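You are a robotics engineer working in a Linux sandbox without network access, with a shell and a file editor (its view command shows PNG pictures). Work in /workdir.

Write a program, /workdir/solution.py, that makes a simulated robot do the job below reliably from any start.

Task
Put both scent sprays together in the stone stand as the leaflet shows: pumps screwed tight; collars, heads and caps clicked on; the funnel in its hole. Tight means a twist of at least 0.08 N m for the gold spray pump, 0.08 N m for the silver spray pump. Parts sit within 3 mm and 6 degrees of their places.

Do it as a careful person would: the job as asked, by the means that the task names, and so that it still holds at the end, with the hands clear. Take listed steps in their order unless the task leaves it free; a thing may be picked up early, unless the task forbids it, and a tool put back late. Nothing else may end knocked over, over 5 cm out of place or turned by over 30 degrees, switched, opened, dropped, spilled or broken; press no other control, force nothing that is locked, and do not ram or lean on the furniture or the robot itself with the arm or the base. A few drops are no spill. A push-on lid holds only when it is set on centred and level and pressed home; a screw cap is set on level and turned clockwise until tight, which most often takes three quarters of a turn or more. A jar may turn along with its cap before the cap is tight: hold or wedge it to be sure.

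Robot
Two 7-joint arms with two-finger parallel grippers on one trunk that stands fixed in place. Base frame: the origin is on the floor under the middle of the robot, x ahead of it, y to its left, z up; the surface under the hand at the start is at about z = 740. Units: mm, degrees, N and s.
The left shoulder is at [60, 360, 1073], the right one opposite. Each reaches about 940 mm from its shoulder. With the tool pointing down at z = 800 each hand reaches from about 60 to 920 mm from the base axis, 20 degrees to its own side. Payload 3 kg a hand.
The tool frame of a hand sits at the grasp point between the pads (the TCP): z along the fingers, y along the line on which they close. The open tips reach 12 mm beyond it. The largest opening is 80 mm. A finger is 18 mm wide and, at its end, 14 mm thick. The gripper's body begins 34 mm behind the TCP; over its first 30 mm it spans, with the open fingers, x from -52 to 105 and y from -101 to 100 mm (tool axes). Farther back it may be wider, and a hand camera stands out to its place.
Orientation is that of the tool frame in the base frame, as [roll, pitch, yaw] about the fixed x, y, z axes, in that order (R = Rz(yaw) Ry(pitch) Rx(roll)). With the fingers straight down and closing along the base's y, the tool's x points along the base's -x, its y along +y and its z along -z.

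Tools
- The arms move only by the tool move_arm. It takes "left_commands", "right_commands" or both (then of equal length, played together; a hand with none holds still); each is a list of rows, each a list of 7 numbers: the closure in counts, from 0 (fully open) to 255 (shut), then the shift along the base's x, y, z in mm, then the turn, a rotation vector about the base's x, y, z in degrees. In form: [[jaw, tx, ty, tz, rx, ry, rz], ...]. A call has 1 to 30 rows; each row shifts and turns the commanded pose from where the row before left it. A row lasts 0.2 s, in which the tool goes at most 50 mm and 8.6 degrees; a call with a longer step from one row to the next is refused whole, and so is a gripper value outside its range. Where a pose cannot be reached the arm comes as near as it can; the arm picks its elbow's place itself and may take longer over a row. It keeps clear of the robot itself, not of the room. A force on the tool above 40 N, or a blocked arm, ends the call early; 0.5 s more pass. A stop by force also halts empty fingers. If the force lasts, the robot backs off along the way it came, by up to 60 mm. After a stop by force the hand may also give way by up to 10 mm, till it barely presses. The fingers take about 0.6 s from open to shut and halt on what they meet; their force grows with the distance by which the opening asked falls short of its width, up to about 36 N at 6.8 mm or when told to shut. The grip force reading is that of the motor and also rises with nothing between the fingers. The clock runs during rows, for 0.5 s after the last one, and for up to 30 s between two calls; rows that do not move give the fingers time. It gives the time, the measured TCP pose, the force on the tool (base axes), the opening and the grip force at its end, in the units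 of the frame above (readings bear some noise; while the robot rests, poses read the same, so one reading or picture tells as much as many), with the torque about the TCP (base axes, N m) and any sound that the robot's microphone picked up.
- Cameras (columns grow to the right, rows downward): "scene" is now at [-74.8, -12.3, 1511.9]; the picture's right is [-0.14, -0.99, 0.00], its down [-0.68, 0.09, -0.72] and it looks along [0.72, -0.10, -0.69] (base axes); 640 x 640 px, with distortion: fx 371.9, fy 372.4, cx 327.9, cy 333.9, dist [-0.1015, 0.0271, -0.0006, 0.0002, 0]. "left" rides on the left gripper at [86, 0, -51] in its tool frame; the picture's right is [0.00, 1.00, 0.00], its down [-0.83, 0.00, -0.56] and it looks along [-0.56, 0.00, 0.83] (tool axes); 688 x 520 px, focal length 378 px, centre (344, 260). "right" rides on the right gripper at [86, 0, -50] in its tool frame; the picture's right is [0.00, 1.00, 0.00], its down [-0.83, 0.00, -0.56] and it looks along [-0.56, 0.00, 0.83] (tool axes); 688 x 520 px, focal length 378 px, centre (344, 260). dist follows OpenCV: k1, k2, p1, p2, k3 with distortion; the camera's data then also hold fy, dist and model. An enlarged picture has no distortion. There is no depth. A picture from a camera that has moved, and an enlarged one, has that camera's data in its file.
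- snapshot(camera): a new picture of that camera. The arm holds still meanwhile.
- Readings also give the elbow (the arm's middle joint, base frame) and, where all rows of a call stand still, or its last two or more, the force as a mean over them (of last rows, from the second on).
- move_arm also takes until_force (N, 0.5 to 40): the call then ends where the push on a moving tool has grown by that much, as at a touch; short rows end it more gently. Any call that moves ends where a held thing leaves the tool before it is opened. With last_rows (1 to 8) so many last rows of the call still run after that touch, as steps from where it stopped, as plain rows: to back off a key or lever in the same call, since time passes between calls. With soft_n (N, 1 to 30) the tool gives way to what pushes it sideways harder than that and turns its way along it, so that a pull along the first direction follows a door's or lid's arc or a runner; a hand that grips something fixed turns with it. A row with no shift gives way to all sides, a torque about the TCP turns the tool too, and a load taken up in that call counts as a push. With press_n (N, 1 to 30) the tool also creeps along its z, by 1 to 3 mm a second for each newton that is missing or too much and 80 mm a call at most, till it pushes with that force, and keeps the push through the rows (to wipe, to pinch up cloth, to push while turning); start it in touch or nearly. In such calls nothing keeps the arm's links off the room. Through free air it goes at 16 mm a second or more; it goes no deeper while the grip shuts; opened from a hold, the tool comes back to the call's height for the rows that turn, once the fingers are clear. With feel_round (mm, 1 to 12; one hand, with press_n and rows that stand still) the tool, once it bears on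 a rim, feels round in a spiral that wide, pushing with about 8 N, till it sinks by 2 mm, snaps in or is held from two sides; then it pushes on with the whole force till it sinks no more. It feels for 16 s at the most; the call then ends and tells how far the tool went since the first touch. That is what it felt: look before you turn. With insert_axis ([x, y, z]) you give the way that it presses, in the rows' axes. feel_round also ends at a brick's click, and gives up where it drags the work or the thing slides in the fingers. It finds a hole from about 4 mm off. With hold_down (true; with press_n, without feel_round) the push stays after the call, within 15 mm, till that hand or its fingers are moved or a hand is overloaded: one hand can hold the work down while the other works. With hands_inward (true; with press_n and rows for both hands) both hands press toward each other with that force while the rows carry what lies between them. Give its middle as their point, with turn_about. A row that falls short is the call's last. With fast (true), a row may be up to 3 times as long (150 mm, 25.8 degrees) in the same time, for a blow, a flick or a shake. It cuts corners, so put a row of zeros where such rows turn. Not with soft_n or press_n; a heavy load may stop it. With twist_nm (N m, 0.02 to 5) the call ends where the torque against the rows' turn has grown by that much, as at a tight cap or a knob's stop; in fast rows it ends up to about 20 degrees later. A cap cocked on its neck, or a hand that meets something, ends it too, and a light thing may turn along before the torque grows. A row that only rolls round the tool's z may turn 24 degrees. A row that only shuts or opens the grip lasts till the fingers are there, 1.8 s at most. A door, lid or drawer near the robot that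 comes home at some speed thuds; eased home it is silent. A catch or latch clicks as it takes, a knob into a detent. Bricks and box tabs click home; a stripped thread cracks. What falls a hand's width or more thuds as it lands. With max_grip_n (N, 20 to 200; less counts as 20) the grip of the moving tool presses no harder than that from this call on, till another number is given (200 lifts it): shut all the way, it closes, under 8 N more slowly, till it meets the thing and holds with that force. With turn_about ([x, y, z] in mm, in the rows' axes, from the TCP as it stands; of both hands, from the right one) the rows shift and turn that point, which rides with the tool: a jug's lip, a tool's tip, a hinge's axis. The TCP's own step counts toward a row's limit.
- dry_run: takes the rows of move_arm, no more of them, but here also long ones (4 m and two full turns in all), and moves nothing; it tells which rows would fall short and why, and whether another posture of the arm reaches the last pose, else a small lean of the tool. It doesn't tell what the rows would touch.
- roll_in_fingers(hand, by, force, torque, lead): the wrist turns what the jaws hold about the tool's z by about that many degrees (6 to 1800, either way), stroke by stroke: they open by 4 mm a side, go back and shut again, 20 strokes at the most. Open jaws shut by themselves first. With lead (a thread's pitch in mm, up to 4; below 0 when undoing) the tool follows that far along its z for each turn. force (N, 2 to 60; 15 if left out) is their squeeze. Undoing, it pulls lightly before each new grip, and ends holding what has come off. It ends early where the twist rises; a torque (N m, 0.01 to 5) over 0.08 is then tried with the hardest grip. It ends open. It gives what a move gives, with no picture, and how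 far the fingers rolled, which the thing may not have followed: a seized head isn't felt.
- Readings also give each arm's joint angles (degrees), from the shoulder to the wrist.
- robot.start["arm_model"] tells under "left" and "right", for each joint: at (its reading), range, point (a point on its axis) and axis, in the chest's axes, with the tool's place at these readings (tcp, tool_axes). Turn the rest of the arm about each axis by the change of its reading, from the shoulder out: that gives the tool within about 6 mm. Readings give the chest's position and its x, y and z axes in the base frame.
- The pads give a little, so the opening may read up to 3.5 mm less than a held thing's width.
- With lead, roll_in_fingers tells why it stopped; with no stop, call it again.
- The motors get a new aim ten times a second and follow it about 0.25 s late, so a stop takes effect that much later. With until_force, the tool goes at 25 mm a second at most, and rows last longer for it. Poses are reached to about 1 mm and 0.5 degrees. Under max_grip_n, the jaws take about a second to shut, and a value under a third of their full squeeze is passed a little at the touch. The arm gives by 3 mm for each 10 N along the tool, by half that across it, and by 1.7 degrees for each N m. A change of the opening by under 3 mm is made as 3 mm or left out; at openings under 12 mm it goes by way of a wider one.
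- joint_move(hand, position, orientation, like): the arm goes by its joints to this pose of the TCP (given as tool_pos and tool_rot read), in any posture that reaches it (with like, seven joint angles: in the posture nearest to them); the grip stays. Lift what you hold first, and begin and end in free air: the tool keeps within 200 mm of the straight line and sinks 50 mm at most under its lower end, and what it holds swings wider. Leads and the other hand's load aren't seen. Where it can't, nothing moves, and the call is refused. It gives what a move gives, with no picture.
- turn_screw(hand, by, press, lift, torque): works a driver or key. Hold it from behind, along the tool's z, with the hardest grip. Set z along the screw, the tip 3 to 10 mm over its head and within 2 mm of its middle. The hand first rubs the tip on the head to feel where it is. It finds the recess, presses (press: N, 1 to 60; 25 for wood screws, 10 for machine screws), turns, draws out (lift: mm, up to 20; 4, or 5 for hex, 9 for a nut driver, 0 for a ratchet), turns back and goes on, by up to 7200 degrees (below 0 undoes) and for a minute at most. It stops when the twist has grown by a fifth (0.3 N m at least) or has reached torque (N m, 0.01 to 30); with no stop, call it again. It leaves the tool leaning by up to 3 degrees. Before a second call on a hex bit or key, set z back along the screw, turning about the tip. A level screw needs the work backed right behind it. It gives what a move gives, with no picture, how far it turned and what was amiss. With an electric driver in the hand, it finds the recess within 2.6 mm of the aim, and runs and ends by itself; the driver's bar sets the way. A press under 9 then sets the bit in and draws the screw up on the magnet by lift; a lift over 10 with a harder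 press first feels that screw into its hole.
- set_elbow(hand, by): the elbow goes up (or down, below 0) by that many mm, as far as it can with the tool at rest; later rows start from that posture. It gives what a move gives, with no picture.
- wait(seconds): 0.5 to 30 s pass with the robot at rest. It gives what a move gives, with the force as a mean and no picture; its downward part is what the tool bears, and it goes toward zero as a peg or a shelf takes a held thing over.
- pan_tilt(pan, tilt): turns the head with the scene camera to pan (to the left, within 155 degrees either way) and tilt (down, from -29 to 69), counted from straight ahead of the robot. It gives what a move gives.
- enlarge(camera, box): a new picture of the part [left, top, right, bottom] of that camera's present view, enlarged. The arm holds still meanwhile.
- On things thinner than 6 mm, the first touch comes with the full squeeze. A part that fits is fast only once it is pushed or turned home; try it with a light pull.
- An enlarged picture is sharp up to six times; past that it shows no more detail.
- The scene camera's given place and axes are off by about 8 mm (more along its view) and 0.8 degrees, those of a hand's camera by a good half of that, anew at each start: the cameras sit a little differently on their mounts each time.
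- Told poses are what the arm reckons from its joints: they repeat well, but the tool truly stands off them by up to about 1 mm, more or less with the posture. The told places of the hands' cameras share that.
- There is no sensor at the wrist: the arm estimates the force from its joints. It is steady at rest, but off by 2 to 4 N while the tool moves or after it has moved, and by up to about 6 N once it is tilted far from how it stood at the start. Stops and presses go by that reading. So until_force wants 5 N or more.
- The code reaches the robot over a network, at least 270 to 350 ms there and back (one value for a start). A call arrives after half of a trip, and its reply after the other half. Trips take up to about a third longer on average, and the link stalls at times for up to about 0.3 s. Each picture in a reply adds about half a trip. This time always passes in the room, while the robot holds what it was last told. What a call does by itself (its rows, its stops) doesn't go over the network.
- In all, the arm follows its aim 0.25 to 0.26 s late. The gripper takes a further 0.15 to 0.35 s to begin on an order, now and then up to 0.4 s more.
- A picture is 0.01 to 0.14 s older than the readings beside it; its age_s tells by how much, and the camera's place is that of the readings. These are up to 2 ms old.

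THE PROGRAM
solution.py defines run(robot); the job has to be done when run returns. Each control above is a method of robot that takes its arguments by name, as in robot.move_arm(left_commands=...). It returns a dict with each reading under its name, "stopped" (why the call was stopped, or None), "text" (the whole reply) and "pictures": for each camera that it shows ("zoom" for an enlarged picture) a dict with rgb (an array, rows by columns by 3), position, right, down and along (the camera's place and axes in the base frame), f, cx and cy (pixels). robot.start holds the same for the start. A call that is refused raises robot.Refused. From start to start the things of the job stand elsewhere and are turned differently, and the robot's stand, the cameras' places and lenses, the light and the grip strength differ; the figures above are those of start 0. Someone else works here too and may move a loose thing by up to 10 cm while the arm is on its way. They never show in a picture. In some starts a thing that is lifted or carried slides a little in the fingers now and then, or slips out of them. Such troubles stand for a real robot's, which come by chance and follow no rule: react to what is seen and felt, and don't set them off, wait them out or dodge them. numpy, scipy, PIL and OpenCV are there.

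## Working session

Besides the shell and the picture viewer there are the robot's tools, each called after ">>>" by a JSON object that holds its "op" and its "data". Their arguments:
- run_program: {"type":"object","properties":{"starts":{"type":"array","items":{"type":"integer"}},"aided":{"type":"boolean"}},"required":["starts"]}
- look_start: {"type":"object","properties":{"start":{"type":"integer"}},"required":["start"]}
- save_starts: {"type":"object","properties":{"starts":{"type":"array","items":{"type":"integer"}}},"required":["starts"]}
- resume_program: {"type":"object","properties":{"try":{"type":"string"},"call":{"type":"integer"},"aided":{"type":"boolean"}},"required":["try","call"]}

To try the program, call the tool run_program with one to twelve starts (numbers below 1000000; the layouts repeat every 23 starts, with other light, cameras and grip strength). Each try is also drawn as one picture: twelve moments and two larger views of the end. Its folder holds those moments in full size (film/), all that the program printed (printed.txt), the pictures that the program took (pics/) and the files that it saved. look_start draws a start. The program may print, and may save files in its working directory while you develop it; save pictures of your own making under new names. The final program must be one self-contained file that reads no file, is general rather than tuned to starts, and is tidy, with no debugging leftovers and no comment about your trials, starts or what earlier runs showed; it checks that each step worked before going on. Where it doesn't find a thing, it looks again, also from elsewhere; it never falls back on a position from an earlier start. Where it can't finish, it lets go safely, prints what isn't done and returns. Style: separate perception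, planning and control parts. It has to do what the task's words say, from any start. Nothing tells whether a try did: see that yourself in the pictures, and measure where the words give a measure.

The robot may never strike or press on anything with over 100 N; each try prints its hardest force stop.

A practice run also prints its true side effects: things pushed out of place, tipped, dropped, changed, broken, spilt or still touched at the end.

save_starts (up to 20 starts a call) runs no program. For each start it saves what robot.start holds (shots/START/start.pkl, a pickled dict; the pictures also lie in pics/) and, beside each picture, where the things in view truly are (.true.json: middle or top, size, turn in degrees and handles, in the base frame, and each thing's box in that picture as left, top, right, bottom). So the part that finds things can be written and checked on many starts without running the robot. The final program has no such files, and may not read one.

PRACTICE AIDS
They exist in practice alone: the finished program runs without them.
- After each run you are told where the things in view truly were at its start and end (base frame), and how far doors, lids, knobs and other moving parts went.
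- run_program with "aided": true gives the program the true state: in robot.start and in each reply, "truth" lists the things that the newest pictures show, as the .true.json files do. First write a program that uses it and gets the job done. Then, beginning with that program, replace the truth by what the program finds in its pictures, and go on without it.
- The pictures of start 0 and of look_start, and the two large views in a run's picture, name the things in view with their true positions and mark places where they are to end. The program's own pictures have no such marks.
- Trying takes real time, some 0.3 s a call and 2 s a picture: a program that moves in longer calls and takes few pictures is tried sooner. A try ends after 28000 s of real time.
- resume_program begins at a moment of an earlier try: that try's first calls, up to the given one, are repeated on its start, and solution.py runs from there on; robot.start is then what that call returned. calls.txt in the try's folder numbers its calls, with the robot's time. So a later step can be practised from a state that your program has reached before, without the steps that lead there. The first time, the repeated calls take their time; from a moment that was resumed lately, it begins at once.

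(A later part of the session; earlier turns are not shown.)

```bash
cd /workdir && cat src/40_arm.py
```

```text
# =============================================================================
# 4. Control
# =============================================================================

class Setback(Exception):
    """A step didn't go as planned; the job goes on from what is seen next."""


class Arm:
    """One arm with its gripper. Every move starts from the pose last read."""

    known, carrier = True, None

    def __init__(self, robot, side):
        self.robot, self.side, self.reach = robot, side, Reach(side)
        self.jaw, self.sounds = 0, []
        self.read(robot.start)

    def read(self, reply):
        axes = Rotation.from_euler("xyz", reply[self.side + "_tool_rot"], degrees=True).as_matrix()
        self.pose = pose(reply[self.side + "_tool_pos"], axes)
        self.opening, self.joints = reply[self.side + "_gripper_width"], reply[self.side + "_joint angles"]
        self.sounds.append(str(reply.get("heard", "")))
        return reply

    def rides_on(self, _):
        return False

    @property
    def spec(self):
        yaw = heading(self.pose[:3, 1]) - 90
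        tilt = math.degrees(math.atan2(-self.pose[2, 0], -self.pose[2, 2]))
        return self.reach.unwound([*self.pose[:3, 3], yaw, tilt])

    def hand(self):
        return [Thing(FINGER, self, place) for place in finger_poses(self.opening)] + [Thing(PALM, self, pose())]

    def rows(self, specs, step, turn_step=7.0):
        rows, here, start = [], self.pose, self.spec
        for goal in specs:
            count = math.ceil(max(math.dist(start[:3], goal[:3]) / step, math.dist(start[3:], goal[3:]) / turn_step, 1))
            for there in map(hand_pose, np.linspace(start, goal, count + 1)[1:]):
                rows.append([self.jaw, *(there - here)[:3, 3].tolist(), *turn_between(here, there).tolist()])
                here = there
            start = goal
        return rows

    def run(self, rows, **options):
        """Plays rows. Gives why they were stopped, or None."""
        for first in range(0, len(rows), 30):
            reply = self.read(self.robot.move_arm(**{self.side + "_commands": rows[first:first + 30]}, **options))
            if reply["stopped"]:
                if "left the tool" in reply["stopped"]:
                    raise Setback("it slipped out of the fingers")
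                return reply["stopped"]
        return None

    def can_follow(self, specs, other=None):
        """Whether the hand gets to these poses, once the other one has made way."""
        own, aside = self.rows(specs, 400, 40), other.rows([other.reach.rest], 600, 90) if other else []
        commands = {self.side + "_commands": [[self.jaw] + 6 * [0]] * len(aside) + own}
        if other:
            commands[other.side + "_commands"] = aside + [[other.jaw] + 6 * [0]] * len(own)
        return len(own + aside) <= 30 and "every row is in reach" in self.robot.dry_run(**commands)

    @property
    def twisted(self):
        """Whether the elbow has drifted far to one side, from where the shoulder can run into its stops."""
        return abs(self.joints[2]) > 40

    def untangle(self):
        """Rises and goes by the joints to the resting pose, with the elbow up."""
        if self.pose[2, 3] < REST[2] - 10:
            self.rise(REST[2] - self.pose[2, 3], 30)
        rest = self.reach.rest
        self.read(self.robot.joint_move(hand=self.side, position=rest[:3].tolist(),
                                        orientation=[180, 0, wrapped(180 + rest[3])], like=REST_JOINTS))

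    def move(self, *specs, step=40.0):
        """Moves through free air."""
        specs = [self.reach.unwound(spec) for spec in specs]
        stopped = self.run(self.rows(specs, step))
        if stopped or math.dist(self.pose[:3, 3], specs[-1][:3]) > 6:
            raise Setback(f"the {self.side} hand didn't get there ({stopped or 'out of reach'})")

    def feel_to(self, spec, step=4.0):
        """Moves slowly, as far as a touch. Tells whether there was one."""
        spec = self.reach.unwound(spec)
        if math.dist(spec[:3], self.spec[:3]) < 1.8:    # tiny moves come out about twice as long as asked
            spec[:3] = (spec[:3] + self.spec[:3]) / 2
        touched = self.run(self.rows([spec], step), until_force=7) is not None
        if not touched and math.dist(spec[:3], self.spec[:3]) > 6:
            raise Setback(f"the {self.side} hand doesn't reach that far")
        return touched

    def lower(self, by, step):
        """Goes straight down, as far as a touch. Tells whether there was one."""
        count = math.ceil(by / step)
        return self.run([[self.jaw, 0, 0, -by / count, 0, 0, 0]] * count, until_force=7) is not None

    def rise(self, by, step=12.0):
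        count = math.ceil(by / step)
        return self.run([[self.jaw, 0, 0, by / count, 0, 0, 0]] * count)

    def open_to(self, width):
        self.jaw = round(255 * min(max(1 - width / 80, 0), 1))
        self.run([[self.jaw, 0, 0, 0, 0, 0, 0]])

    def press(self, force, rows=8, **options):
        """Pushes straight down."""
        return self.run([[self.jaw, 0, 0, 0, 0, 0, 0]] * rows, press_n=force, insert_axis=[0, 0, -1], **options)

    def screw(self, angle, lead, torque):
        """Turns what the fingers hold, clockwise from above. Gives how far, and whether the torque stopped it."""
        reply = self.read(self.robot.roll_in_fingers(hand=self.side, by=angle, force=20, torque=torque, lead=lead))
        self.jaw = round(255 * (1 - self.opening / 80))
        return reply.get("fingers rolled", 0), "torque asked" in str(reply["stopped"])

    def heard(self, sound):
        return any(sound in entry for entry in self.sounds)
```

```bash
cd /workdir && cat src/00_head.py src/10_shapes.py src/15_things.py
```

```text
"""Puts two scent sprays together in their stone stand, as the leaflet shows.

The file has five parts:
  1. Shapes      what the things and the hand look like
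  2. Perception  finds things in pictures by fitting these shapes to edges
  3. Planning    chooses arm, grip and way so that nothing is hit
  4. Control     moves the arms
  5. The job     the steps of the leaflet, each of them checked

Lengths are in mm and angles in degrees. A pose is a 4 x 4 matrix.
"""
import copy
import functools
import itertools
import math
from dataclasses import dataclass

import cv2
import numpy as np
from numpy.linalg import inv as inverse
from scipy.optimize import least_squares
from scipy.spatial import ConvexHull
from scipy.spatial.transform import Rotation


# =============================================================================
# 1. Shapes
# =============================================================================

UP = np.array([0.0, 0.0, 1.0])


def pose(position=(0, 0, 0), rotation=None):
    matrix = np.eye(4)
    matrix[:3, 3] = position
    if rotation is not None:
        matrix[:3, :3] = rotation
    return matrix


def turn(vector):
    """The rotation matrix of a rotation vector."""
    return cv2.Rodrigues(np.radians(np.asarray(vector, float)))[0]


def turn_between(start, end):
    """The rotation vector that takes one orientation to another."""
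    return Rotation.from_matrix(end[:3, :3] @ start[:3, :3].T).as_rotvec(degrees=True)


def spun(angle):
    return pose(rotation=turn([0, 0, angle]))


def nudged(matrix, change):
    """A pose shifted by change[:3] and turned about its origin by change[3:]."""
    return pose(matrix[:3, 3] + change[:3], turn(change[3:]) @ matrix[:3, :3])


def apply(matrix, points):
    return np.asarray(points, float) @ matrix[:3, :3].T + matrix[:3, 3]


def heading(vector):
    return math.degrees(math.atan2(vector[1], vector[0]))


def lean_of(matrix):
    """How far a thing's axis is from upright."""
    return math.degrees(math.acos(np.clip(matrix[2, 2], -1, 1)))


def wrapped(angle, period=360):
    return (angle + period / 2) % period - period / 2


def ring(radius, z, count=48, x=0.0):
    angles = np.linspace(0, 2 * np.pi, count, endpoint=False)
    return np.column_stack([x + radius * np.cos(angles), radius * np.sin(angles), np.full(count, z)])


def along_line(start, end, spacing):
    """Evenly spaced points of a line, and its direction at each of them."""
    start, end = np.asarray(start, float), np.asarray(end, float)
    length = np.linalg.norm(end - start)
    count = max(1, round(length / spacing))
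    shares = (np.arange(count) + 0.5) / count
    return start + shares[:, None] * (end - start), np.tile((end - start) / length, (count, 1))


class Piece:
    """A convex solid, given by its corners."""

    def __init__(self, corners):
        self.hull = ConvexHull(corners)
        self.corners = self.hull.points[self.hull.vertices]
        self.planes = np.unique(self.hull.equations.round(5), axis=0)

    def edges(self):
        """Each edge: its two ends and the normals of the faces that meet there."""
        normals = self.hull.equations[:, :3]
        for face, (corners, others) in enumerate(zip(self.hull.simplices, self.hull.neighbors)):
            for k, other in enumerate(others):
                if face < other and normals[face] @ normals[other] < 0.99999:
                    yield *self.hull.points[np.delete(corners, k)], normals[face], normals[other]

    def distance(self, points):
        """About how far outside the piece the points lie; below zero inside."""
        return (points @ self.planes[:, :3].T + self.planes[:, 3]).max(axis=-1)

    def hides(self, points, eye, margin):
        """Whether the piece, grown by a margin, lies between the points and the eye."""
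        at_point = points @ self.planes[:, :3].T + self.planes[:, 3] - margin
        rate = self.planes[:, :3] @ eye + self.planes[:, 3] - margin - at_point
        crossing = -at_point / np.where(np.abs(rate) < 1e-9, 1e-9, rate)
        enter = np.where(rate <= -1e-9, crossing, 0).max(axis=1)
        leave = np.where(rate > -1e-9, crossing, 1).min(axis=1)
        return np.maximum(enter, 0) < np.minimum(leave, 1)


def lathe(*profile):
    """A round piece from its (radius, height) pairs."""
    return Piece(np.vstack([ring(radius, z) for radius, z in profile]))


def spaced(reach, step):
    """Values a step apart, as far as 'reach' to either side of zero."""
    return step * np.arange(-round(reach / step), round(reach / step) + 1)


def grid(*values):
    """All combinations of the values, one in each row."""
    return np.stack(np.meshgrid(*values, indexing="ij"), axis=-1).reshape(-1, len(values)).astype(float)


def block(xs, ys, zs, rounding=0.0):
    corners = grid(*[(low + rounding, high - rounding) for low, high in (xs, ys, zs)])
    ways = grid(*[(-1, -0.4, 0, 0.4, 1)] * 3)
    ways = ways[np.abs(ways).max(axis=1) == 1]
    ways /= np.linalg.norm(ways, axis=1, keepdims=True)
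    return Piece((corners[:, None] + rounding * ways).reshape(-1, 3) if rounding else corners)


def loft(*sections):
    """A piece from its level sections, each given as (xs, ys, z)."""
    return Piece(np.vstack([rectangle(*section) for section in sections]))


def prism(outline, ys):
    """A piece from its (x, z) outline."""
    return Piece([(x, y, z) for x, z in outline for y in ys])


def rectangle(xs, ys, z):
    return np.array([[xs[0], ys[0], z], [xs[1], ys[0], z], [xs[1], ys[1], z], [xs[0], ys[1], z]], float)


def loop(points, normal=None):
    """A closed line drawn on a flat face or, with no normal given, round a cylinder."""
    return [(a, b, a * (1, 1, 0) / np.linalg.norm(a[:2]) if normal is None else normal)
            for a, b in zip(points, np.roll(points, -1, axis=0))]


class Shape:
    """Convex pieces and the lines on their faces, as points that may show as edges."""

    def __init__(self, pieces, lines=(), spacing=1.5):
        self.pieces, self.lines = pieces, lines
        edges = [(*edge, edge[2] @ edge[3] < 0.75) for piece in pieces for edge in piece.edges()]
        edges += [(a, b, normal, normal, True) for a, b, normal in lines]
        samples = [(point, tangent, *faces) for a, b, *faces in edges if math.dist(a, b) > 0.07 * spacing
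                   for point, tangent in zip(*along_line(a, b, spacing))]
        self.points, self.tangents, self.normals, self.other_normals, self.sharp = map(np.array, zip(*samples))
        self.corners = np.vstack([piece.corners for piece in pieces] or [self.points])
        self.middle = (self.corners.min(axis=0) + self.corners.max(axis=0)) / 2
        self.radius = np.linalg.norm(self.corners - self.middle, axis=1).max()

    def visible(self, eye):
        """The indices of the edge points that show from an eye (in the shape's frame)."""
        rays = eye - self.points
        rays /= np.linalg.norm(rays, axis=1, keepdims=True)
        one, other = (rays * self.normals).sum(axis=1), (rays * self.other_normals).sum(axis=1)
        index = np.flatnonzero((one * other < 0) | ((np.minimum(one, other) > 0.12) & self.sharp))
        return index[~self.hides(self.points[index], eye, -0.15)]

    def hides(self, points, eye, margin):
        """Whether the shape, grown by a margin, lies between the points and the eye."""
        rays, to_middle = points - eye, self.middle - eye
        shares = np.clip(rays @ to_middle / (rays * rays).sum(axis=1), 0, 1)
        near = np.linalg.norm(shares[:, None] * rays - to_middle, axis=1) < self.radius + 2 * max(margin, 0)
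        hidden = np.zeros(len(points), bool)
        if near.any():
            for piece in self.pieces:
                hidden[near] |= piece.hides(points[near], eye, margin)
        return hidden


def skin(pieces, spacing):
    """Points about a spacing apart all over the surface of some pieces."""
    points = []
    for piece in pieces:
        for corners in piece.hull.points[piece.hull.simplices]:
            shares = grid(*[np.linspace(0, 1, 2 + int(np.ptp(corners, axis=0).max() / spacing * 2))] * 2)
            points.append(corners[0] + shares[shares.sum(axis=1) < 1.001] @ (corners[1:] - corners[0]))
    points = np.vstack(points)
    _, first = np.unique((points / spacing).round(), axis=0, return_index=True)
    return np.vstack([points[first]] + [piece.corners for piece in pieces if len(piece.corners) < 20])


def joined(members, spacing=1.5):
    """One shape made of several (shape, pose) pairs."""
    return Shape([Piece(apply(place, piece.corners)) for shape, place in members for piece in shape.pieces],
                 [(*apply(place, [a, b]), place[:3, :3] @ normal)
                  for shape, place in members for a, b, normal in shape.lines], spacing)


# Each thing's frame has its origin in the middle of its foot, with z up its axis.
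POCKET_PLACES, POCKET_SIDES, POCKET_FLOOR = (-52.0, 18.0), np.array([-17.8, 17.8]), 8.0
HOLE_PLACE, STAND_HEIGHT, RACK_HEIGHT, SPOUT = 70.0, 26.0, 57.5, 15.0

STAND = Shape([block((-95, 95), (-36, 36), (0, STAND_HEIGHT))],
              [line for x in POCKET_PLACES for line in loop(rectangle(x + POCKET_SIDES, POCKET_SIDES, STAND_HEIGHT), UP)]
              + loop(ring(3.6, STAND_HEIGHT, 16, HOLE_PLACE), UP), spacing=3)
RACK = Shape([block((-80, 80), (-20, 20), (0, RACK_HEIGHT))], spacing=3)
LEAFLET = Shape([prism([(-96, 5), (53, 265), (96, 0), (-92, 0)], (-210, 210))],
                loop(apply(pose((-96, 0, 5), turn([0, -60.2, 0])), rectangle((22, 68), (-196, -74), 0.2)),
                     turn([0, -60.2, 0]) @ UP), spacing=6)
FLACON = Shape([block((-16.9, 16.9), (-16.9, 16.9), (0, 62), rounding=2.2), lathe((7, 62), (7, 74))], spacing=2)
PUMP = Shape([lathe((0.9, -0.7), (1.35, 0.3), (1.35, 40)), lathe((1.35, 40), (3.25, 43), (3.25, 56)),
              lathe((10.5, 50), (10.5, 63.1), (9, 64.1)), lathe((2, 64.1), (2, 72.3), (1.4, 73))],
             loop(ring(7.1, 50), -UP))
COLLAR = Shape([lathe((17.13, 0), (17.13, 4)), lathe((13.76, 4), (13.76, 15))],
               loop(ring(11, 15), UP) + loop(ring(11, 0), -UP))
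HEAD = Shape([lathe((7, 0), (7, 15), (6, 16))], loop(ring(2.3, 0, 16), -UP), spacing=1)
CAP = Shape([lathe((17, 0), (17, 35), (15, 37))], loop(ring(17, 5)) + loop(ring(14, 0), -UP))
FUNNEL = Shape([lathe((3, 0), (3, 15)), lathe((3, 15), (15, 28), (15, 36))], loop(ring(14.2, 36), UP))

# The hand in the tool frame. A finger is given with its pad's face at y = 0.
PAD_MIDDLE, PAD_HALF = 3.0, 8.75
FINGER = Shape([prism([(-9.3, -6.5), (9.3, -6.5), (9.3, 10), (7.3, 12.4), (-7.3, 12.4), (-9.3, 10)], (0, 14.3)),
                loft(((-9.8, 9.8), (8, 15.5), -6.5), ((-12.3, 12.3), (21, 31), -34))], spacing=4)
PALM = Shape([loft(((-18, 18), (-101, 101), -34), ((-27, 27), (-103, 103), -60), ((-32, 32), (-103, 103), -112)),
              block((-53, -25), (-17, 17), (-84, -44))], spacing=20)
HAND_BODY = PALM.pieces + [prism([(90, -50), (112, -75), (92, -92), (70, -66)], (-17, 17)),    # the camera
                           prism([(25, -90), (25, -106), (85, -84), (78, -70)], (-12, 12))]    # its bracket
FINGER_LINES = np.array([[(-7.69, 0.49, -5.96), (-7.98, 7.47, -6)], [(-6.22, 7.96, -6.39), (9.78, 7.97, -6.38)],
                         [(9.51, 9.42, -5.13), (9.54, 9.42, 7.37)], [(8.05, 1.03, 10.29), (8.38, 9.02, 10.22)],
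                         [(-7.99, 0.09, -5.49), (-7.93, 0, -0.09)], [(9.99, 8.44, -7.42), (11.66, 21.22, -29.38)],
                         [(-7.99, 8.33, -7.27), (-10.72, 21.52, -29.17)], [(9.78, 16.15, -7.29), (12.29, 28.37, -29.24)]])


def finger_poses(opening):
    """Where the two fingers are in the tool frame."""
    return [spun(angle) @ pose((0, opening / 2, 0)) for angle in (0, 180)]


def finger_marks(opening):
    """The fingers' lines that a hand's camera sees, in the tool frame."""
    return Shape([], [(*((line + (0, opening / 2, 0)) * (1, side, 1)), np.array([1.0, 0, 0]))
                      for line in FINGER_LINES for side in (1, -1)], spacing=0.8)


TABLE, TALLEST = 740.0, 111.0
WORK_AREA = np.array([[260.0, -660.0], [1060.0, 660.0]])


@dataclass(frozen=True)
class Kind:
    """What is known beforehand of a kind of thing."""
    shape: Shape
    hub: float              # height of the middle of its coloured bulk
    step: float             # how finely to search for it
    leans: tuple = (0,)     # how its axis can lean when it rests on a flat top
    period: float = 0       # the turn about its axis after which it looks the same; 0 if round
    zones: tuple = ()       # (from, to, width): where along its axis it can be gripped
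    free: float = 0         # over its seat by this much, it is clear of everything
    entry: float = 0        # over its seat by this much, it may catch on a rim
    loose: float = 0        # over its seat by this much at most, it has gone in
    landing: float = 0      # over its seat by this much, it is let go
    fastening: str = "rest"


KINDS = {
    "leaflet": Kind(LEAFLET, 130, 8, period=360),
    "stand": Kind(STAND, 20, 4, period=360),
    "rack": Kind(RACK, 35, 5, period=180),
    "flacon": Kind(FLACON, 34, 2.5, (0, 90), 90, ((24, 58, 34),), free=18, entry=18, loose=2),
    "pump": Kind(PUMP, 57, 1.8, (90,), 0, ((50, 63, 21),),
                 free=60, entry=20, loose=6.5, landing=4, fastening="screw"),
    "collar": Kind(COLLAR, 7, 1.5, (0, 107, 180), 0, ((4, 15, 27.3), (0, 4, 34)),
                   free=24, entry=15, loose=4, fastening="click"),
    "head": Kind(HEAD, 9, 1.0, (0, 90, 180), 0, ((0, 15, 14),), free=8, entry=7, loose=8, fastening="click"),
    "cap": Kind(CAP, 21, 2.0, (0, 90, 180), 0, ((3, 35, 34),), free=30, entry=11, loose=7, fastening="click"),
    "funnel": Kind(FUNNEL, 31, 1.5, (67, 180), 0, ((28, 36, 30),), free=15, entry=15, loose=2),
}


def resting(kind, xy, level, yaw, lean):
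    """The pose of a thing that rests on a level with its hub over xy."""
    rotation = turn([0, 0, yaw]) @ turn([0, lean, 0])
    hub = rotation[:, 2] * kind.hub
    return pose((xy[0] - hub[0], xy[1] - hub[1], level - (kind.shape.corners @ rotation[2]).min()), rotation)


class Thing:
    """Something in the room. Its pose is kept relative to what carries it, if anything does."""

    def __init__(self, shape, carrier=None, offset=None):
        self.shape, self.carrier, self.offset = shape, carrier, offset

    @property
    def known(self):
        return self.offset is not None and (self.carrier is None or self.carrier.known)

    @property
    def pose(self):
        return self.offset if self.carrier is None else self.carrier.pose @ self.offset

    def put(self, place, carrier=None):
        self.carrier = carrier
        self.offset = place if carrier is None else inverse(carrier.pose) @ place

    def rides_on(self, other):
        return self.carrier is not None and (self.carrier is other or self.carrier.rides_on(other))


class Item(Thing):
    """A thing of the job. A part has a seat: a position on its base."""

    def __init__(self, name, colour, base=None, seat=None):
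        self.name, self.colour, self.kind = name, colour, KINDS[name.split()[-1]]
        super().__init__(self.kind.shape)
        self.base, self.seat = base, seat
        self.last_pose = None
        self.locked = False     # it was heard to snap or felt to be tight, or needs neither
        self.fastened = False   # and was then seen in its place

    @property
    def hub(self):
        return apply(self.pose, (0, 0, self.kind.hub))

    @property
    def top(self):
        return apply(self.pose, self.shape.corners)[:, 2].max()

    @property
    def bottom(self):
        return apply(self.pose, self.shape.corners)[:, 2].min()

    @property
    def goal(self):
        return self.base.pose @ pose(self.seat)

    def off_seat(self):
        """How far it is beside its seat, how far above it, and how much it leans."""
        miss = self.pose[:3, 3] - self.goal[:3, 3]
        return math.hypot(*miss[:2]), miss[2], lean_of(self.pose)

    def is_on_seat(self):
        """Whether it has gone into or onto its seat, fastened or not."""
        beside, above, lean = self.off_seat()
        highest = self.kind.entry - 2 if self.kind.fastening == "click" else self.kind.loose + 1.5
        return beside < 2.5 and -3 < above < highest and lean < 12

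    def lose(self):
        if self.known:
            self.last_pose = self.pose
        self.carrier = self.offset = None


class World:
    """The things on the table. The parts are listed in the order of the leaflet's steps."""

    def __init__(self):
        self.leaflet, self.rack, self.stand = Item("leaflet", None), Item("rack", "gold"), Item("stone stand", "grey")
        pink = Item("pink flacon", "red", self.stand, (POCKET_PLACES[0], 0, POCKET_FLOOR))
        blue = Item("blue flacon", "blue", self.stand, (POCKET_PLACES[1], 0, POCKET_FLOOR))
        self.parts = [pink, blue]
        for kind, height in (("pump", 13.6), ("collar", 62), ("head", 79)):
            self.parts += [Item("gold " + kind, "gold", pink, (0, 0, height)),
                           Item("silver " + kind, "grey", blue, (0, 0, height))]
        self.parts += [Item("red cap", "red", pink, (0, 0, 66)), Item("blue cap", "blue", blue, (0, 0, 66)),
                       Item("funnel", "grey", self.stand, (HOLE_PLACE, 0, STAND_HEIGHT - SPOUT))]
        self.items = [self.leaflet, self.rack, self.stand] + self.parts

    def known(self):
        return [item for item in self.items if item.known]

    def with_riders(self, item):
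        return [item] + [other for other in self.items if other.rides_on(item)]

    def whole(self, item):
        """The shape of a thing together with all that sits on it."""
        members = [(item.shape, pose())]
        for rider in self.with_riders(item)[1:]:
            members.append((rider.shape, rider.offset if rider.carrier is item else rider.carrier.offset @ rider.offset))
        return joined(members, max(item.kind.step / 1.6, 1.5)) if members[1:] else item.shape
```

```bash
cd /workdir && cat src/20_fit.py src/25_find.py
```

```text
# =============================================================================
# 2. Perception
# =============================================================================

# Brightness and two colour differences; colour tells an outline from a shadow.
CHANNELS = np.array([[0.25, 0.35, 0.25], [1.2, -1.2, 0.0], [0.8, 0.8, -1.6]], np.float32)


class View:
    """A pinhole picture. 'covers' maps things that hide what is behind them to their poses."""

    def __init__(self, picture, camera, covers=(), table_tint=(0, 0)):
        self.rgb = picture["rgb"]
        self.table_tint = table_tint
        self.focal = picture["f"]
        self.centre = np.array([picture["cx"], picture["cy"]]) - 0.5
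        self.size = np.array(self.rgb.shape[1::-1])
        self.camera = camera
        self.eye = camera[:3, 3]
        self.covers = {thing: thing.pose for thing in covers}
        self._slopes = {}

    def without(self, *things):
        """The same picture, for a look at these things."""
        other = copy.copy(self)
        other.covers = {thing: place for thing, place in self.covers.items() if thing not in things}
        return other

    def with_moved(self, *things):
        """The same picture, now that more is known of where these things are."""
        other = copy.copy(self)
        other.covers = {**self.covers, **{thing: thing.pose for thing in things}}
        return other

    def project(self, points):
        seen = apply(inverse(self.camera), points)
        return self.centre + self.focal * seen[..., :2] / np.maximum(seen[..., 2:], 1)

    def on_level(self, pixels, z):
        """The points at height z that show at these pixels."""
        flat = (np.asarray(pixels, float) - self.centre) / self.focal
        rays = np.concatenate([flat, np.ones_like(flat[..., :1])], axis=-1) @ self.camera[:3, :3].T
        return self.eye + rays * (z - self.eye[2]) / np.minimum(rays[..., 2:], -1e-3)

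    def scale_at(self, point):
        """Pixels to the mm at a point."""
        return self.focal / max((point - self.eye) @ self.camera[:3, 2], 1)

    def contains(self, pixels, border=3):
        return ((pixels > border) & (pixels < self.size - 1 - border)).all(axis=-1)

    def slopes(self, blur):
        """The picture's contrast across x and across y, channel by channel."""
        blur = 2 ** (round(2 * math.log2(max(blur, 1.0))) / 2)
        if blur not in self._slopes:
            level = np.log(cv2.GaussianBlur(self.rgb.astype(np.float32), (0, 0), blur) + 25) @ CHANNELS.T
            self._slopes[blur] = [cv2.Sobel(level, cv2.CV_32F, dx, 1 - dx) * (blur * 0.31) for dx in (1, 0)]
        return self._slopes[blur]

    def contrast(self, pixels, normals, blur):
        """The contrast across and along lines that pass these pixels (rows by columns by 2)."""
        maps = pixels.astype(np.float32)
        gx, gy = (cv2.remap(slope, maps, None, cv2.INTER_LINEAR) for slope in self.slopes(blur))
        nx, ny = normals[..., :1].astype(np.float32), normals[..., 1:].astype(np.float32)
        return np.linalg.norm(gx * nx + gy * ny, axis=-1), np.linalg.norm(gy * nx - gx * ny, axis=-1)

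    def covered(self, points, margin=0.0):
        hidden = np.zeros(len(points), bool)
        for thing, place in self.covers.items():
            back = inverse(place)
            hidden |= thing.shape.hides(apply(back, points), apply(back, self.eye), margin)
        return hidden

    def edges(self, shape, place, margin=0.5):
        """A shape's visible edge points (own frame), their pixels and their normals in the picture."""
        index = shape.visible(apply(inverse(place), self.eye))
        points = apply(place, shape.points[index])
        pixels = self.project(points)
        ways = self.project(points + shape.tangents[index] @ place[:3, :3].T) - pixels
        lengths = np.linalg.norm(ways, axis=1)
        keep = self.contains(pixels) & (lengths > 0.25 * self.scale_at(apply(place, shape.middle)))
        keep[keep] = ~self.covered(points[keep], margin)
        normals = ways[keep, ::-1] * [1, -1] / lengths[keep, None]
        return shape.points[index[keep]], pixels[keep], normals

    def share_shown(self, shape, place, margin=0.5):
        """How much of what faces the camera lies in the picture and isn't hidden."""
        return len(self.edges(shape, place, margin)[0]) / len(shape.visible(apply(inverse(place), self.eye)))

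    def tint(self):
        """Each pixel's redness and yellowness beyond the table's. Shadows don't show in it."""
        level = np.log(cv2.GaussianBlur(self.rgb.astype(np.float32), (0, 0), 0.8 + self.focal / 1200) + 5)
        return level[..., :2] - level[..., 1:] - np.float32(self.table_tint)

    def in_work_area(self):
        """The mask of the pixels that show the table's work area, or things on it."""
        pixels = grid(*map(np.arange, self.size)).reshape(*self.size, 2).swapaxes(0, 1)
        points = self.on_level(pixels, TABLE)[..., :2]
        return ((points > WORK_AREA[0]) & (points < WORK_AREA[1])).all(axis=-1)

    def uncovered(self, grow=0.0):
        """The mask of the pixels that show none of the covers, each grown by some mm."""
        mask = np.ones(self.rgb.shape[:2], bool)
        for thing, place in self.covers.items():
            scale = self.scale_at(apply(place, thing.shape.middle))
            mask &= ~self.silhouette(thing.shape, place, min(grow * scale + 2, 20))
        return mask

    def silhouette(self, shape, place, grow=0):
        """The mask of the pixels that a shape covers, grown by some pixels."""
        mask = np.zeros(self.rgb.shape[:2], np.uint8)
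        for piece in shape.pieces:
            corners = apply(place, piece.corners)
            if ((corners - self.eye) @ self.camera[:3, 2]).min() > 1:
                outline = cv2.convexHull(np.clip(self.project(corners), -9000, 9000).round().astype(np.int32))
                cv2.fillConvexPoly(mask, outline, 1)
                cv2.polylines(mask, [outline], True, 1, 1 + 2 * round(grow))
        return mask > 0


def edge_quality(across, along):
    """Near 1 for a clear edge that runs the expected way, near 0 for none."""
    return np.maximum(across - along, 0) / (across + 0.05)


def edge_score(view, shape, place, tolerance=0.3):
    """The share of a shape's edges that the picture shows, from 0 to 1."""
    _, pixels, normals = view.edges(shape, place)
    if len(pixels) < 10:
        return 0.0
    span = max(tolerance * view.scale_at(apply(place, shape.middle)), 0.8)
    probes = pixels[:, None] + np.linspace(-span, span, 5)[:, None] * normals[:, None]
    quality = edge_quality(*view.contrast(probes, normals[:, None], span / 1.5)).max(axis=1)
    return float(quality.sum() / (len(quality) + 4))


def best_shift(view, shape, place, shifts, step):
    """Tries shifts of a pose that lie about a step apart. Gives the best score and its pose."""
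    points, _, normals = view.edges(shape, place)
    if len(points) < 10:
        return 0.0, place
    some = np.linspace(0, len(points) - 1, min(len(points), 70)).astype(int)
    pixels = view.project(apply(place, points[some]) + shifts[:, None])
    blur = 0.5 * step * view.scale_at(apply(place, shape.middle))
    scores = edge_quality(*view.contrast(pixels, normals[some], blur)).sum(axis=1) / (len(some) + 4)
    return float(scores.max()), pose(shifts[scores.argmax()]) @ place


def match_edges(view, shape, place, reach):
    """Looks across each edge of a shape for the picture's edge, up to 'reach' mm away."""
    points, pixels, normals = view.edges(shape, place, margin=min(reach, 1.5) + 0.2)
    if not len(points):
        return points, pixels, normals, np.zeros(0)
    span = max(reach * view.scale_at(apply(place, shape.middle)), 2.0)
    steps = np.linspace(-span, span, 25)
    across, along = view.contrast(pixels[:, None] + steps[:, None] * normals[:, None], normals[:, None], span / 6)
    peaks = (across[:, 1:-1] >= across[:, :-2]) & (across[:, 1:-1] > across[:, 2:])
    quality = edge_quality(across, along)[:, 1:-1] * peaks
    best = (quality * across[:, 1:-1] ** 0.3 * np.exp(-0.8 * (steps[1:-1] / span) ** 2)).argmax(axis=1)
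    rows = np.arange(len(points))
    before, at, after = (across[rows, best + k] for k in range(3))
    shift = np.clip(0.5 * (before - after) / np.minimum(before - 2 * at + after, -1e-9), -0.5, 0.5)
    offsets = steps[best + 1] + shift * (steps[1] - steps[0])
    return points, pixels + offsets[:, None] * normals, normals, quality[rows, best]


def fit(sightings, spread, reaches, start=None):
    """Finds the unknowns with which shapes fall on the pictures' edges.

    A sighting is (view, shape, place), where place(unknowns) is the shape's pose.
    'spread' tells how far from zero each unknown is expected.
    """
    spread = np.asarray(spread, float)
    unknowns = np.zeros(len(spread)) if start is None else np.array(start, float)
    for reach in reaches:
        matches = [match_edges(view, shape, place(unknowns), reach) for view, shape, place in sightings]
        weights = np.concatenate([match[3] for match in matches])
        slacks = [max(reach * view.scale_at(apply(place(unknowns), shape.middle)) / 4, 0.5)
                  for view, shape, place in sightings]

        def misses(values):
            return np.concatenate([
                ((view.project(apply(place(values), points)) - found) * normals).sum(axis=1) / slack
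                for (view, _, place), (points, found, normals, _), slack in zip(sightings, matches, slacks)])

        slopes = np.column_stack([misses(unknowns + step) for step in 0.01 * np.eye(len(spread))])
        miss = misses(unknowns)
        slopes = (slopes - miss[:, None]) / 0.01
        change = np.zeros(len(spread))
        for softness in (4, 2, 1, 1, 1):
            trust = 0.3 * weights / (1 + ((miss + slopes @ change) / softness) ** 2)
            normal = slopes.T @ (trust[:, None] * slopes) + np.diag(spread ** -2)
            change = -np.linalg.solve(normal, slopes.T @ (trust * miss) + unknowns / spread ** 2)
        unknowns = unknowns + change
    return unknowns


def refined(view, shape, place, spread, reaches, axes=np.eye(3), shift=np.zeros(3)):
    """Fits one pose, shifted along and turned about these axes through the shape's middle.

    It is expected at 'place', and the fit begins a 'shift' from there.
    Blur makes a thing look a little larger or smaller, so its size is an unknown, too.
    """
    middle = pose(apply(place, shape.middle), axes)
    rest = inverse(middle) @ place

    def moved(change):
        return middle @ pose(change[:3], turn(change[3:6]) * (1 + change[6] / 100)) @ rest

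    change = fit([(view, shape, moved)], (*spread, 0.5 if shape.radius < 60 else 0.1), reaches,
                 start=[*shift @ axes, 0, 0, 0, 0])
    return moved([*change[:6], 0])


def best_of(view, shape, places):
    """The score and the pose that fit best. The first one, which is what was expected, wins a near tie."""
    scores = [edge_score(view, shape, place) for place in places]
    best = int(np.argmax(scores)) if max(scores) > scores[0] + 0.025 else 0
    return scores[best], places[best]


def camera_mount(wide, close_ups, opening):
    """Where a camera truly sits in the tool frame, from pictures of the fingers taken in that frame."""
    marks = finger_marks(opening)
    shifts = grid(spaced(12, 1.2), spaced(12, 1.2), spaced(24, 2)) @ wide.camera[:3, :3].T
    _, start = best_shift(wide, marks, pose(), shifts, 1.2)

    def moved(change):
        return nudged(start, change)

    change = fit([(view, marks, moved) for view in close_ups], [4, 4, 4, 0.6, 0.6, 0.6], [1.2, 1, 0.6, 0.4, 0.25, 0.25])
    score = min(edge_score(view, marks, moved(change), 0.15) for view in close_ups)
    return inverse(moved(change)) @ wide.camera, score


def colour_masks(view):
    """For each colour of the job's things, where it shows."""
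    redness, yellowness = np.moveaxis(view.tint(), -1, 0)
    masks = {"gold": (yellowness > 0.22) & (redness < 0.45),
             "red": (redness > 0.25) & (yellowness < 0),
             "blue": (yellowness < -0.26) & (redness < 0.1)}
    fringe = cv2.dilate((masks["red"] | masks["blue"]).astype(np.uint8), np.ones((7, 7))) > 0
    masks["grey"] = (yellowness < -0.05) & (np.abs(redness + 0.03) < 0.1) & ~fringe
    return masks


@dataclass
class Spot:
    """A patch of one colour that no known thing explains."""
    mask: np.ndarray
    pixel: np.ndarray   # the middle of its bulk
    point: np.ndarray   # about where that is in the room
    area: float         # in square mm


def spots_in(world, view, colour):
    """The patches of a colour that lie wholly in a picture, largest first."""
    bearers = [item for item in (world.stand, world.rack) if item.colour != colour]
    mask = colour_masks(view)[colour] & view.in_work_area() & view.without(*bearers).uncovered(3)
    _, labels, stats, centres = cv2.connectedComponentsWithStats(mask.astype(np.uint8))
    spots = []
    for label in 1 + np.argsort(-stats[1:, cv2.CC_STAT_AREA])[:20]:
        scale = view.scale_at(view.on_level(centres[label], TABLE + 10))
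        area = stats[label, cv2.CC_STAT_AREA] / scale ** 2
        if area > 35 and view.contains(np.cumsum(stats[label, :4].reshape(2, 2), axis=0), 0).all():
            patch = labels == label
            width = round(scale * max(2 * math.sqrt(area), 18)) | 1
            bulk = cv2.blur(patch.astype(np.float32), (width, width), borderType=cv2.BORDER_CONSTANT)
            pixel = np.argwhere(bulk > 0.97 * bulk.max()).mean(axis=0)[::-1]
            spots.append(Spot(patch, pixel, view.on_level(pixel, TABLE + 10), area))
    return spots


def may_be(item, spot):
    """Whether a spot is of a size that this thing can show."""
    return 0.1 < spot.area / item.shape.radius ** 2 < 4.5 or item.kind is KINDS["pump"] and 80 < spot.area < 900


def stances(world, view, item, spot):
    """The ways in which a thing may rest where a spot shows, each as a list of poses."""
    kind = item.kind
    supports = [(None, TABLE, lean) for lean in kind.leans]
    for support, top in ((world.stand, TABLE + STAND_HEIGHT), (world.rack, TABLE + RACK_HEIGHT)):
        if item.base and support.known:
            supports += [(support, top, lean) for lean in kind.leans]
            supports += [(support, top - SPOUT, 0)] * (kind is KINDS["funnel"])
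    for support, level, lean in supports:
        height = apply(resting(kind, (0, 0), level, 0, lean), (0, 0, kind.hub))[2]
        x, y, _ = view.on_level(spot.pixel, height)
        if support and support.shape.pieces[0].distance(apply(inverse(support.pose), (x, y, TABLE + 10))) > 6:
            continue
        period = kind.period if lean % 180 == 0 else 360
        lever = np.linalg.norm(kind.shape.corners - (0, 0, kind.hub), axis=1).max()
        count = max(1, math.ceil(math.radians(period) * lever / (2.2 * kind.step)))
        yield [resting(kind, (x, y), level, period * k / count, lean) for k in range(count)]


def settled(view, shape, place, step):
    """Fits the pose of a thing that rests on something."""
    lying = 20 < lean_of(place) < 160
    axes = turn([0, 0, heading(place[:3, 2])]) if lying else np.eye(3)
    place = refined(view, shape, place, (3, 3, 0.1, 0.01, 0.01, 5), (1.6 * step, step), axes)
    return refined(view, shape, place, (2, 2, 0.3, 0.01, 1.0 if lying else 0.01, 3), (0.6 * step, 0.5, 0.35), axes)


def followed(view, shape, place, step, reach, turning):
    """Fits anew a resting thing that may be up to 'reach' off: (score, pose).

    Its height is left some play, as the hand may truly be higher or lower than it reads.
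    """
    lying = 20 < lean_of(place) < 160
    axes = turn([0, 0, heading(place[:3, 2])]) if lying else np.eye(3)
    spread, reaches = (2, 2, 0.8, 0.01, 1.0 if lying else 0.01, turning), (2 * step, step + 0.2, 0.5, 0.3, 0.3)
    shifts = grid(spaced(reach, step), spaced(reach, step), [0]) @ view.camera[:3, :3].T
    rough = best_shift(view, shape, place, shifts, step)[1]
    return best_of(view, shape, [refined(view, shape, place, spread, reaches, axes, (start - place)[:3, 3])
                                 for start in (place, rough)])


def on_axis(view, part):
    """Fits a part over its seat. One picture tells its height only if it is taken to be on the seat's axis."""
    step, axes = part.kind.step / 2, turn([0, 0, heading(view.eye - part.goal[:3, 3])])
    shifts = (grid([0], spaced(2, step), spaced(part.kind.entry, step)) + part.kind.entry / 2 * UP) @ axes.T
    places = [refined(view, part.shape, start, (0.001, 1, 3, 2, 0.05, 1), (3 * step, step, 0.5, 0.3, 0.3), axes)
              for start in (part.goal, best_shift(view, part.shape, part.goal, shifts, step)[1])]
    return best_of(view, part.shape, places)


def likeness(view, shape, place, spot):
    """How well a pose explains both the edges and a patch of colour, from 0 to 1, and how many edges it has."""
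    explained = (view.silhouette(shape, place, 2) & spot.mask).sum() / spot.mask.sum()
    in_sight = math.sqrt(min(view.share_shown(shape, place) / 0.7, 1))
    return edge_score(view, shape, place) * explained * in_sight, len(view.edges(shape, place)[0])


def recognise(world, view, items, spot):
    """Which of these things a spot shows and how it lies: (likeness, thing, pose)."""
    found, sight = [(0.0, None, None)], spot.point - view.eye
    for item in items:
        step, shape, results = item.kind.step, world.whole(item), []
        options = list(stances(world, view, item, spot))
        if item.last_pose is not None and (view.silhouette(shape, item.last_pose) & spot.mask).any():
            options.append([item.last_pose])
        # The spot may be the thing's top alone, which shows farther off than the thing is.
        reach, nearer = 4 + 0.25 * item.shape.radius, 5 * min(math.hypot(*sight[:2]) / -sight[2], 2)
        wide = grid(spaced(reach + nearer, step) - nearer, spaced(reach, step), [0]) @ turn([0, 0, -heading(sight)])
        for poses, shifts in itertools.product(options, (step * grid((-1, 0, 1), (-1, 0, 1), [0]), wide)):
            rough = sorted((best_shift(view, shape, place, shifts, step) for place in poses), key=lambda r: -r[0])
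            places = [settled(view, shape, place, step) for _, place in rough[:2]]
            results += [(*likeness(view, shape, place, spot), place) for place in places]
        if item.base and item.base.known and spot.mask[view.silhouette(shape, item.goal)].sum() > spot.mask.sum() / 2:
            place = on_axis(view, item)[1]
            score, shown = likeness(view, shape, place, spot)
            results.append((1.15 * score, 2 * shown, place))
        score, _, place = max(results, key=lambda r: (r[0] - 0.2) * r[1] ** 0.3)
        found.append((score, item, place))
    return max(found, key=lambda r: r[0])


def find_leaflet(view):
    """The leaflet stands at the back of the table and faces the robot: (score, pose)."""
    shifts = grid(spaced(160, 8), spaced(280, 8), [0])
    rough = [best_shift(view, LEAFLET, pose((930, y, TABLE), turn([0, 0, yaw])), shifts, 8)
             for y in (-100, 100) for yaw in spaced(24, 3)]
    places = [refined(view, LEAFLET, place, (10, 10, 0.5, 0.05, 0.05, 3), (12, 8, 5, 3))
              for _, place in sorted(rough, key=lambda r: -r[0])[:4]]
    return max(((edge_score(view, LEAFLET, place, 1.5), place) for place in places), key=lambda r: r[0])
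```

```bash
cd /workdir && cat src/27_camera.py
```

```text
SURE = 0.36     # a fit with a score over this is believed


class Camera:
    """A hand's camera. What it finds goes into the world."""

    def __init__(self, arm, world):
        self.arm, self.world = arm, world
        self.lens = arm.robot.start["pictures"][arm.side]
        axes = Rotation.from_matrix(np.column_stack([self.lens[key] for key in ("right", "down", "along")]))
        self.mount = inverse(arm.pose) @ pose(self.lens["position"], axes.as_matrix())
        self.table_tint = (0, 0)

    def picture(self, points=None):
        """The whole picture, or the part of it that shows these points, enlarged."""
        if points is None:
            return self.arm.robot.snapshot(camera=self.arm.side)["pictures"][self.arm.side]
        wide = View(self.lens, self.arm.pose @ self.mount)
        pixels = wide.project(points)
        size = wide.size * np.clip((np.ptp(pixels, axis=0) / wide.size).max(), 1 / 6, 0.9)
        corner = np.clip((pixels.min(axis=0) + pixels.max(axis=0) - size) / 2, 0, wide.size - size)
        box = [int(value) for value in (*corner, *(corner + size))]
        return self.arm.robot.enlarge(camera=self.arm.side, box=box)["pictures"]["zoom"]

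    def view(self, points=None):
        covers = self.arm.hand() + self.world.known()
        return View(self.picture(points), self.arm.pose @ self.mount, covers, self.table_tint)

    def view_of(self, points, margin):
        corners = grid(*zip(np.min(points, axis=0) - margin, np.max(points, axis=0) + margin))
        return self.view((corners + np.mean(corners, axis=0) * 0.2) / 1.2)

    def view_of_seat(self, part):
        """A close view of a part together with its seat and the top of what bears that."""
        around = ring(36, STAND_HEIGHT - part.seat[2]) if part.base is self.world.stand else ring(24, 45 - part.seat[2])
        return self.view_of(np.vstack([apply(part.pose, part.shape.corners), apply(part.goal, around)]), 6)

    def calibrate(self):
        """Learns from the open fingers where the camera truly sits. Tells whether that worked."""
        wide = View(self.picture(), self.mount)
        marks = finger_marks(self.arm.opening).points
        close_ups = [View(self.picture(apply(self.arm.pose, grid((-14, 14), (y - 14, y + 14), (-22, 14)))), self.mount)
                     for y in (marks[:, 1].min() + 17, marks[:, 1].max() - 17)]
        mount, score = camera_mount(wide, close_ups, self.arm.opening)
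        if score > 0.55:
            self.mount = mount
        return score > 0.55

    def overview(self):
        """A look from high up, which also shows the table's colour and the leaflet."""
        view = self.view()
        if not self.world.leaflet.known:
            score, place = find_leaflet(view)
            if score > 0.55:
                self.world.leaflet.put(place)
                view.covers[self.world.leaflet] = place
        view.table_tint = (0, 0)
        self.table_tint = view.table_tint = np.median(view.tint()[view.in_work_area() & view.uncovered()], axis=0)
        return view

    def scan(self, view):
        """Forgets the things that a wide view shows to be gone, and looks for all that are missing."""
        for item in self.world.known():
            if item.carrier is None and item.colour and self.is_gone(view, item):
                view = view.without(*self.world.with_riders(item))
                item.lose()
        for colour in ("red", "blue", "gold", "grey"):
            for spot in spots_in(self.world, view, colour)[:8]:
                items = [item for item in self.world.items
                         if item.colour == colour and item.offset is None and may_be(item, spot)]
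                if items and self.identify(items, spot):
                    view.covers.update({item: item.pose for item in self.world.known()})

    def is_gone(self, view, item):
        view = view.without(*self.world.with_riders(item))
        if view.share_shown(item.shape, item.pose, 3) < 0.75 or view.scale_at(item.hub) < 0.8:
            return False
        filled = colour_masks(view)[item.colour][view.silhouette(item.shape, item.pose)].mean()
        return filled < 0.08 or edge_score(view, item.shape, item.pose, 2.5) < 0.25

    def can_see(self, item):
        view = View(self.lens, self.arm.pose @ self.mount, self.arm.hand() + self.world.known())
        return view.without(item).share_shown(item.shape, item.pose) > 0.25

    def identify(self, items, spot):
        """Takes a close look at a spot and tells whether it is one of these things."""
        view = self.view_of([spot.point], 0.9 * max(item.shape.radius for item in items) + 28)
        spots = spots_in(self.world, view, items[0].colour)
        spots = [other for other in spots if math.dist(other.point, spot.point) < 25 and other.area > spot.area / 3]
        if not spots:
            return False
        score, item, place = recognise(self.world, view, items, spots[0])
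        if score > SURE:
            item.put(place)
            if item.base and item.base.known and item.is_on_seat():
                item.put(place, item.base)
            else:
                item.locked = item.fastened = False
        return score > SURE

    def track(self, item, view=None):
        """Measures a resting thing anew. Gives how far it was off, or None if it isn't there."""
        shape, step = self.world.whole(item), item.kind.step
        view = (view or self.view_of(apply(item.pose, shape.corners), 12)).without(*self.world.with_riders(item))
        score, place = followed(view, shape, item.pose, step / 2, 4 * step, 4)
        if score < SURE:
            return None
        before = item.hub
        item.put(place, item.carrier)
        return math.dist(before, item.hub)

    def track_seat(self, part, view):
        """Measures a part's seat anew, in a close view. Tells whether it is still there."""
        stand = self.world.stand
        group = [item for item in self.world.with_riders(stand) if item is not part]
        # A flacon has play in its pocket, and what sits on it shows more clearly than its glass.
        nearest = [stand] if part.base is stand else [item for item in group if item.carrier is part.base]
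        found = False
        for shown, reach in ((group, 4), (nearest or [part.base], 1.2)):
            goal = part.goal
            shape = joined([(item.shape, inverse(goal) @ item.pose) for item in shown])
            level = goal if found else pose((TABLE - stand.pose[2, 3]) * UP) @ goal
            score, place = followed(view.without(*shown), shape, level, 0.4, reach, 0.5 if stand in shown else 0.01)
            if score > SURE:
                stand.put(place @ inverse(goal) @ stand.pose)
                view, found = view.with_moved(*group), True
        return found and max(score, edge_score(view.without(part.base), part.base.shape, part.base.pose, 0.8)) > SURE

    def measure_held(self, part, view, leeway=24):
        """Measures how a part lies between the fingers, where it may have slid, or turned by up to 'leeway'."""
        view, axes, step = view.without(part), self.arm.pose[:3, :3], part.kind.step / 2
        offsets = spaced(10, step)
        shifts = grid(offsets, [0], offsets) @ axes.T
        turned = [self.arm.pose @ pose(rotation=turn([0, angle, 0])) @ part.offset
                  for angle in spaced(leeway, 100 * step / part.shape.radius)]
        rough = sorted((best_shift(view, part.shape, place, shifts, step) for place in turned), key=lambda r: -r[0])
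        spread, reaches = (2, 0.2, 2, 0.3, min(leeway / 2, 3), 0.3), (2 * step, step, step, 0.5, 0.3, 0.3)
        score, place = best_of(view, part.shape, [refined(view, part.shape, start, spread, reaches, axes)
                                                  for start in [part.pose] + [place for _, place in rough[:5]]])
        if score > SURE:
            part.put(place, self.arm)
        return score > SURE

    def measure_seated(self, part, view):
        """Measures a part that should be on its seat, or on the way down to it."""
        score, place = on_axis(view.without(part), part)
        if score > SURE:
            part.put(place, part.base)
        return score > SURE
```

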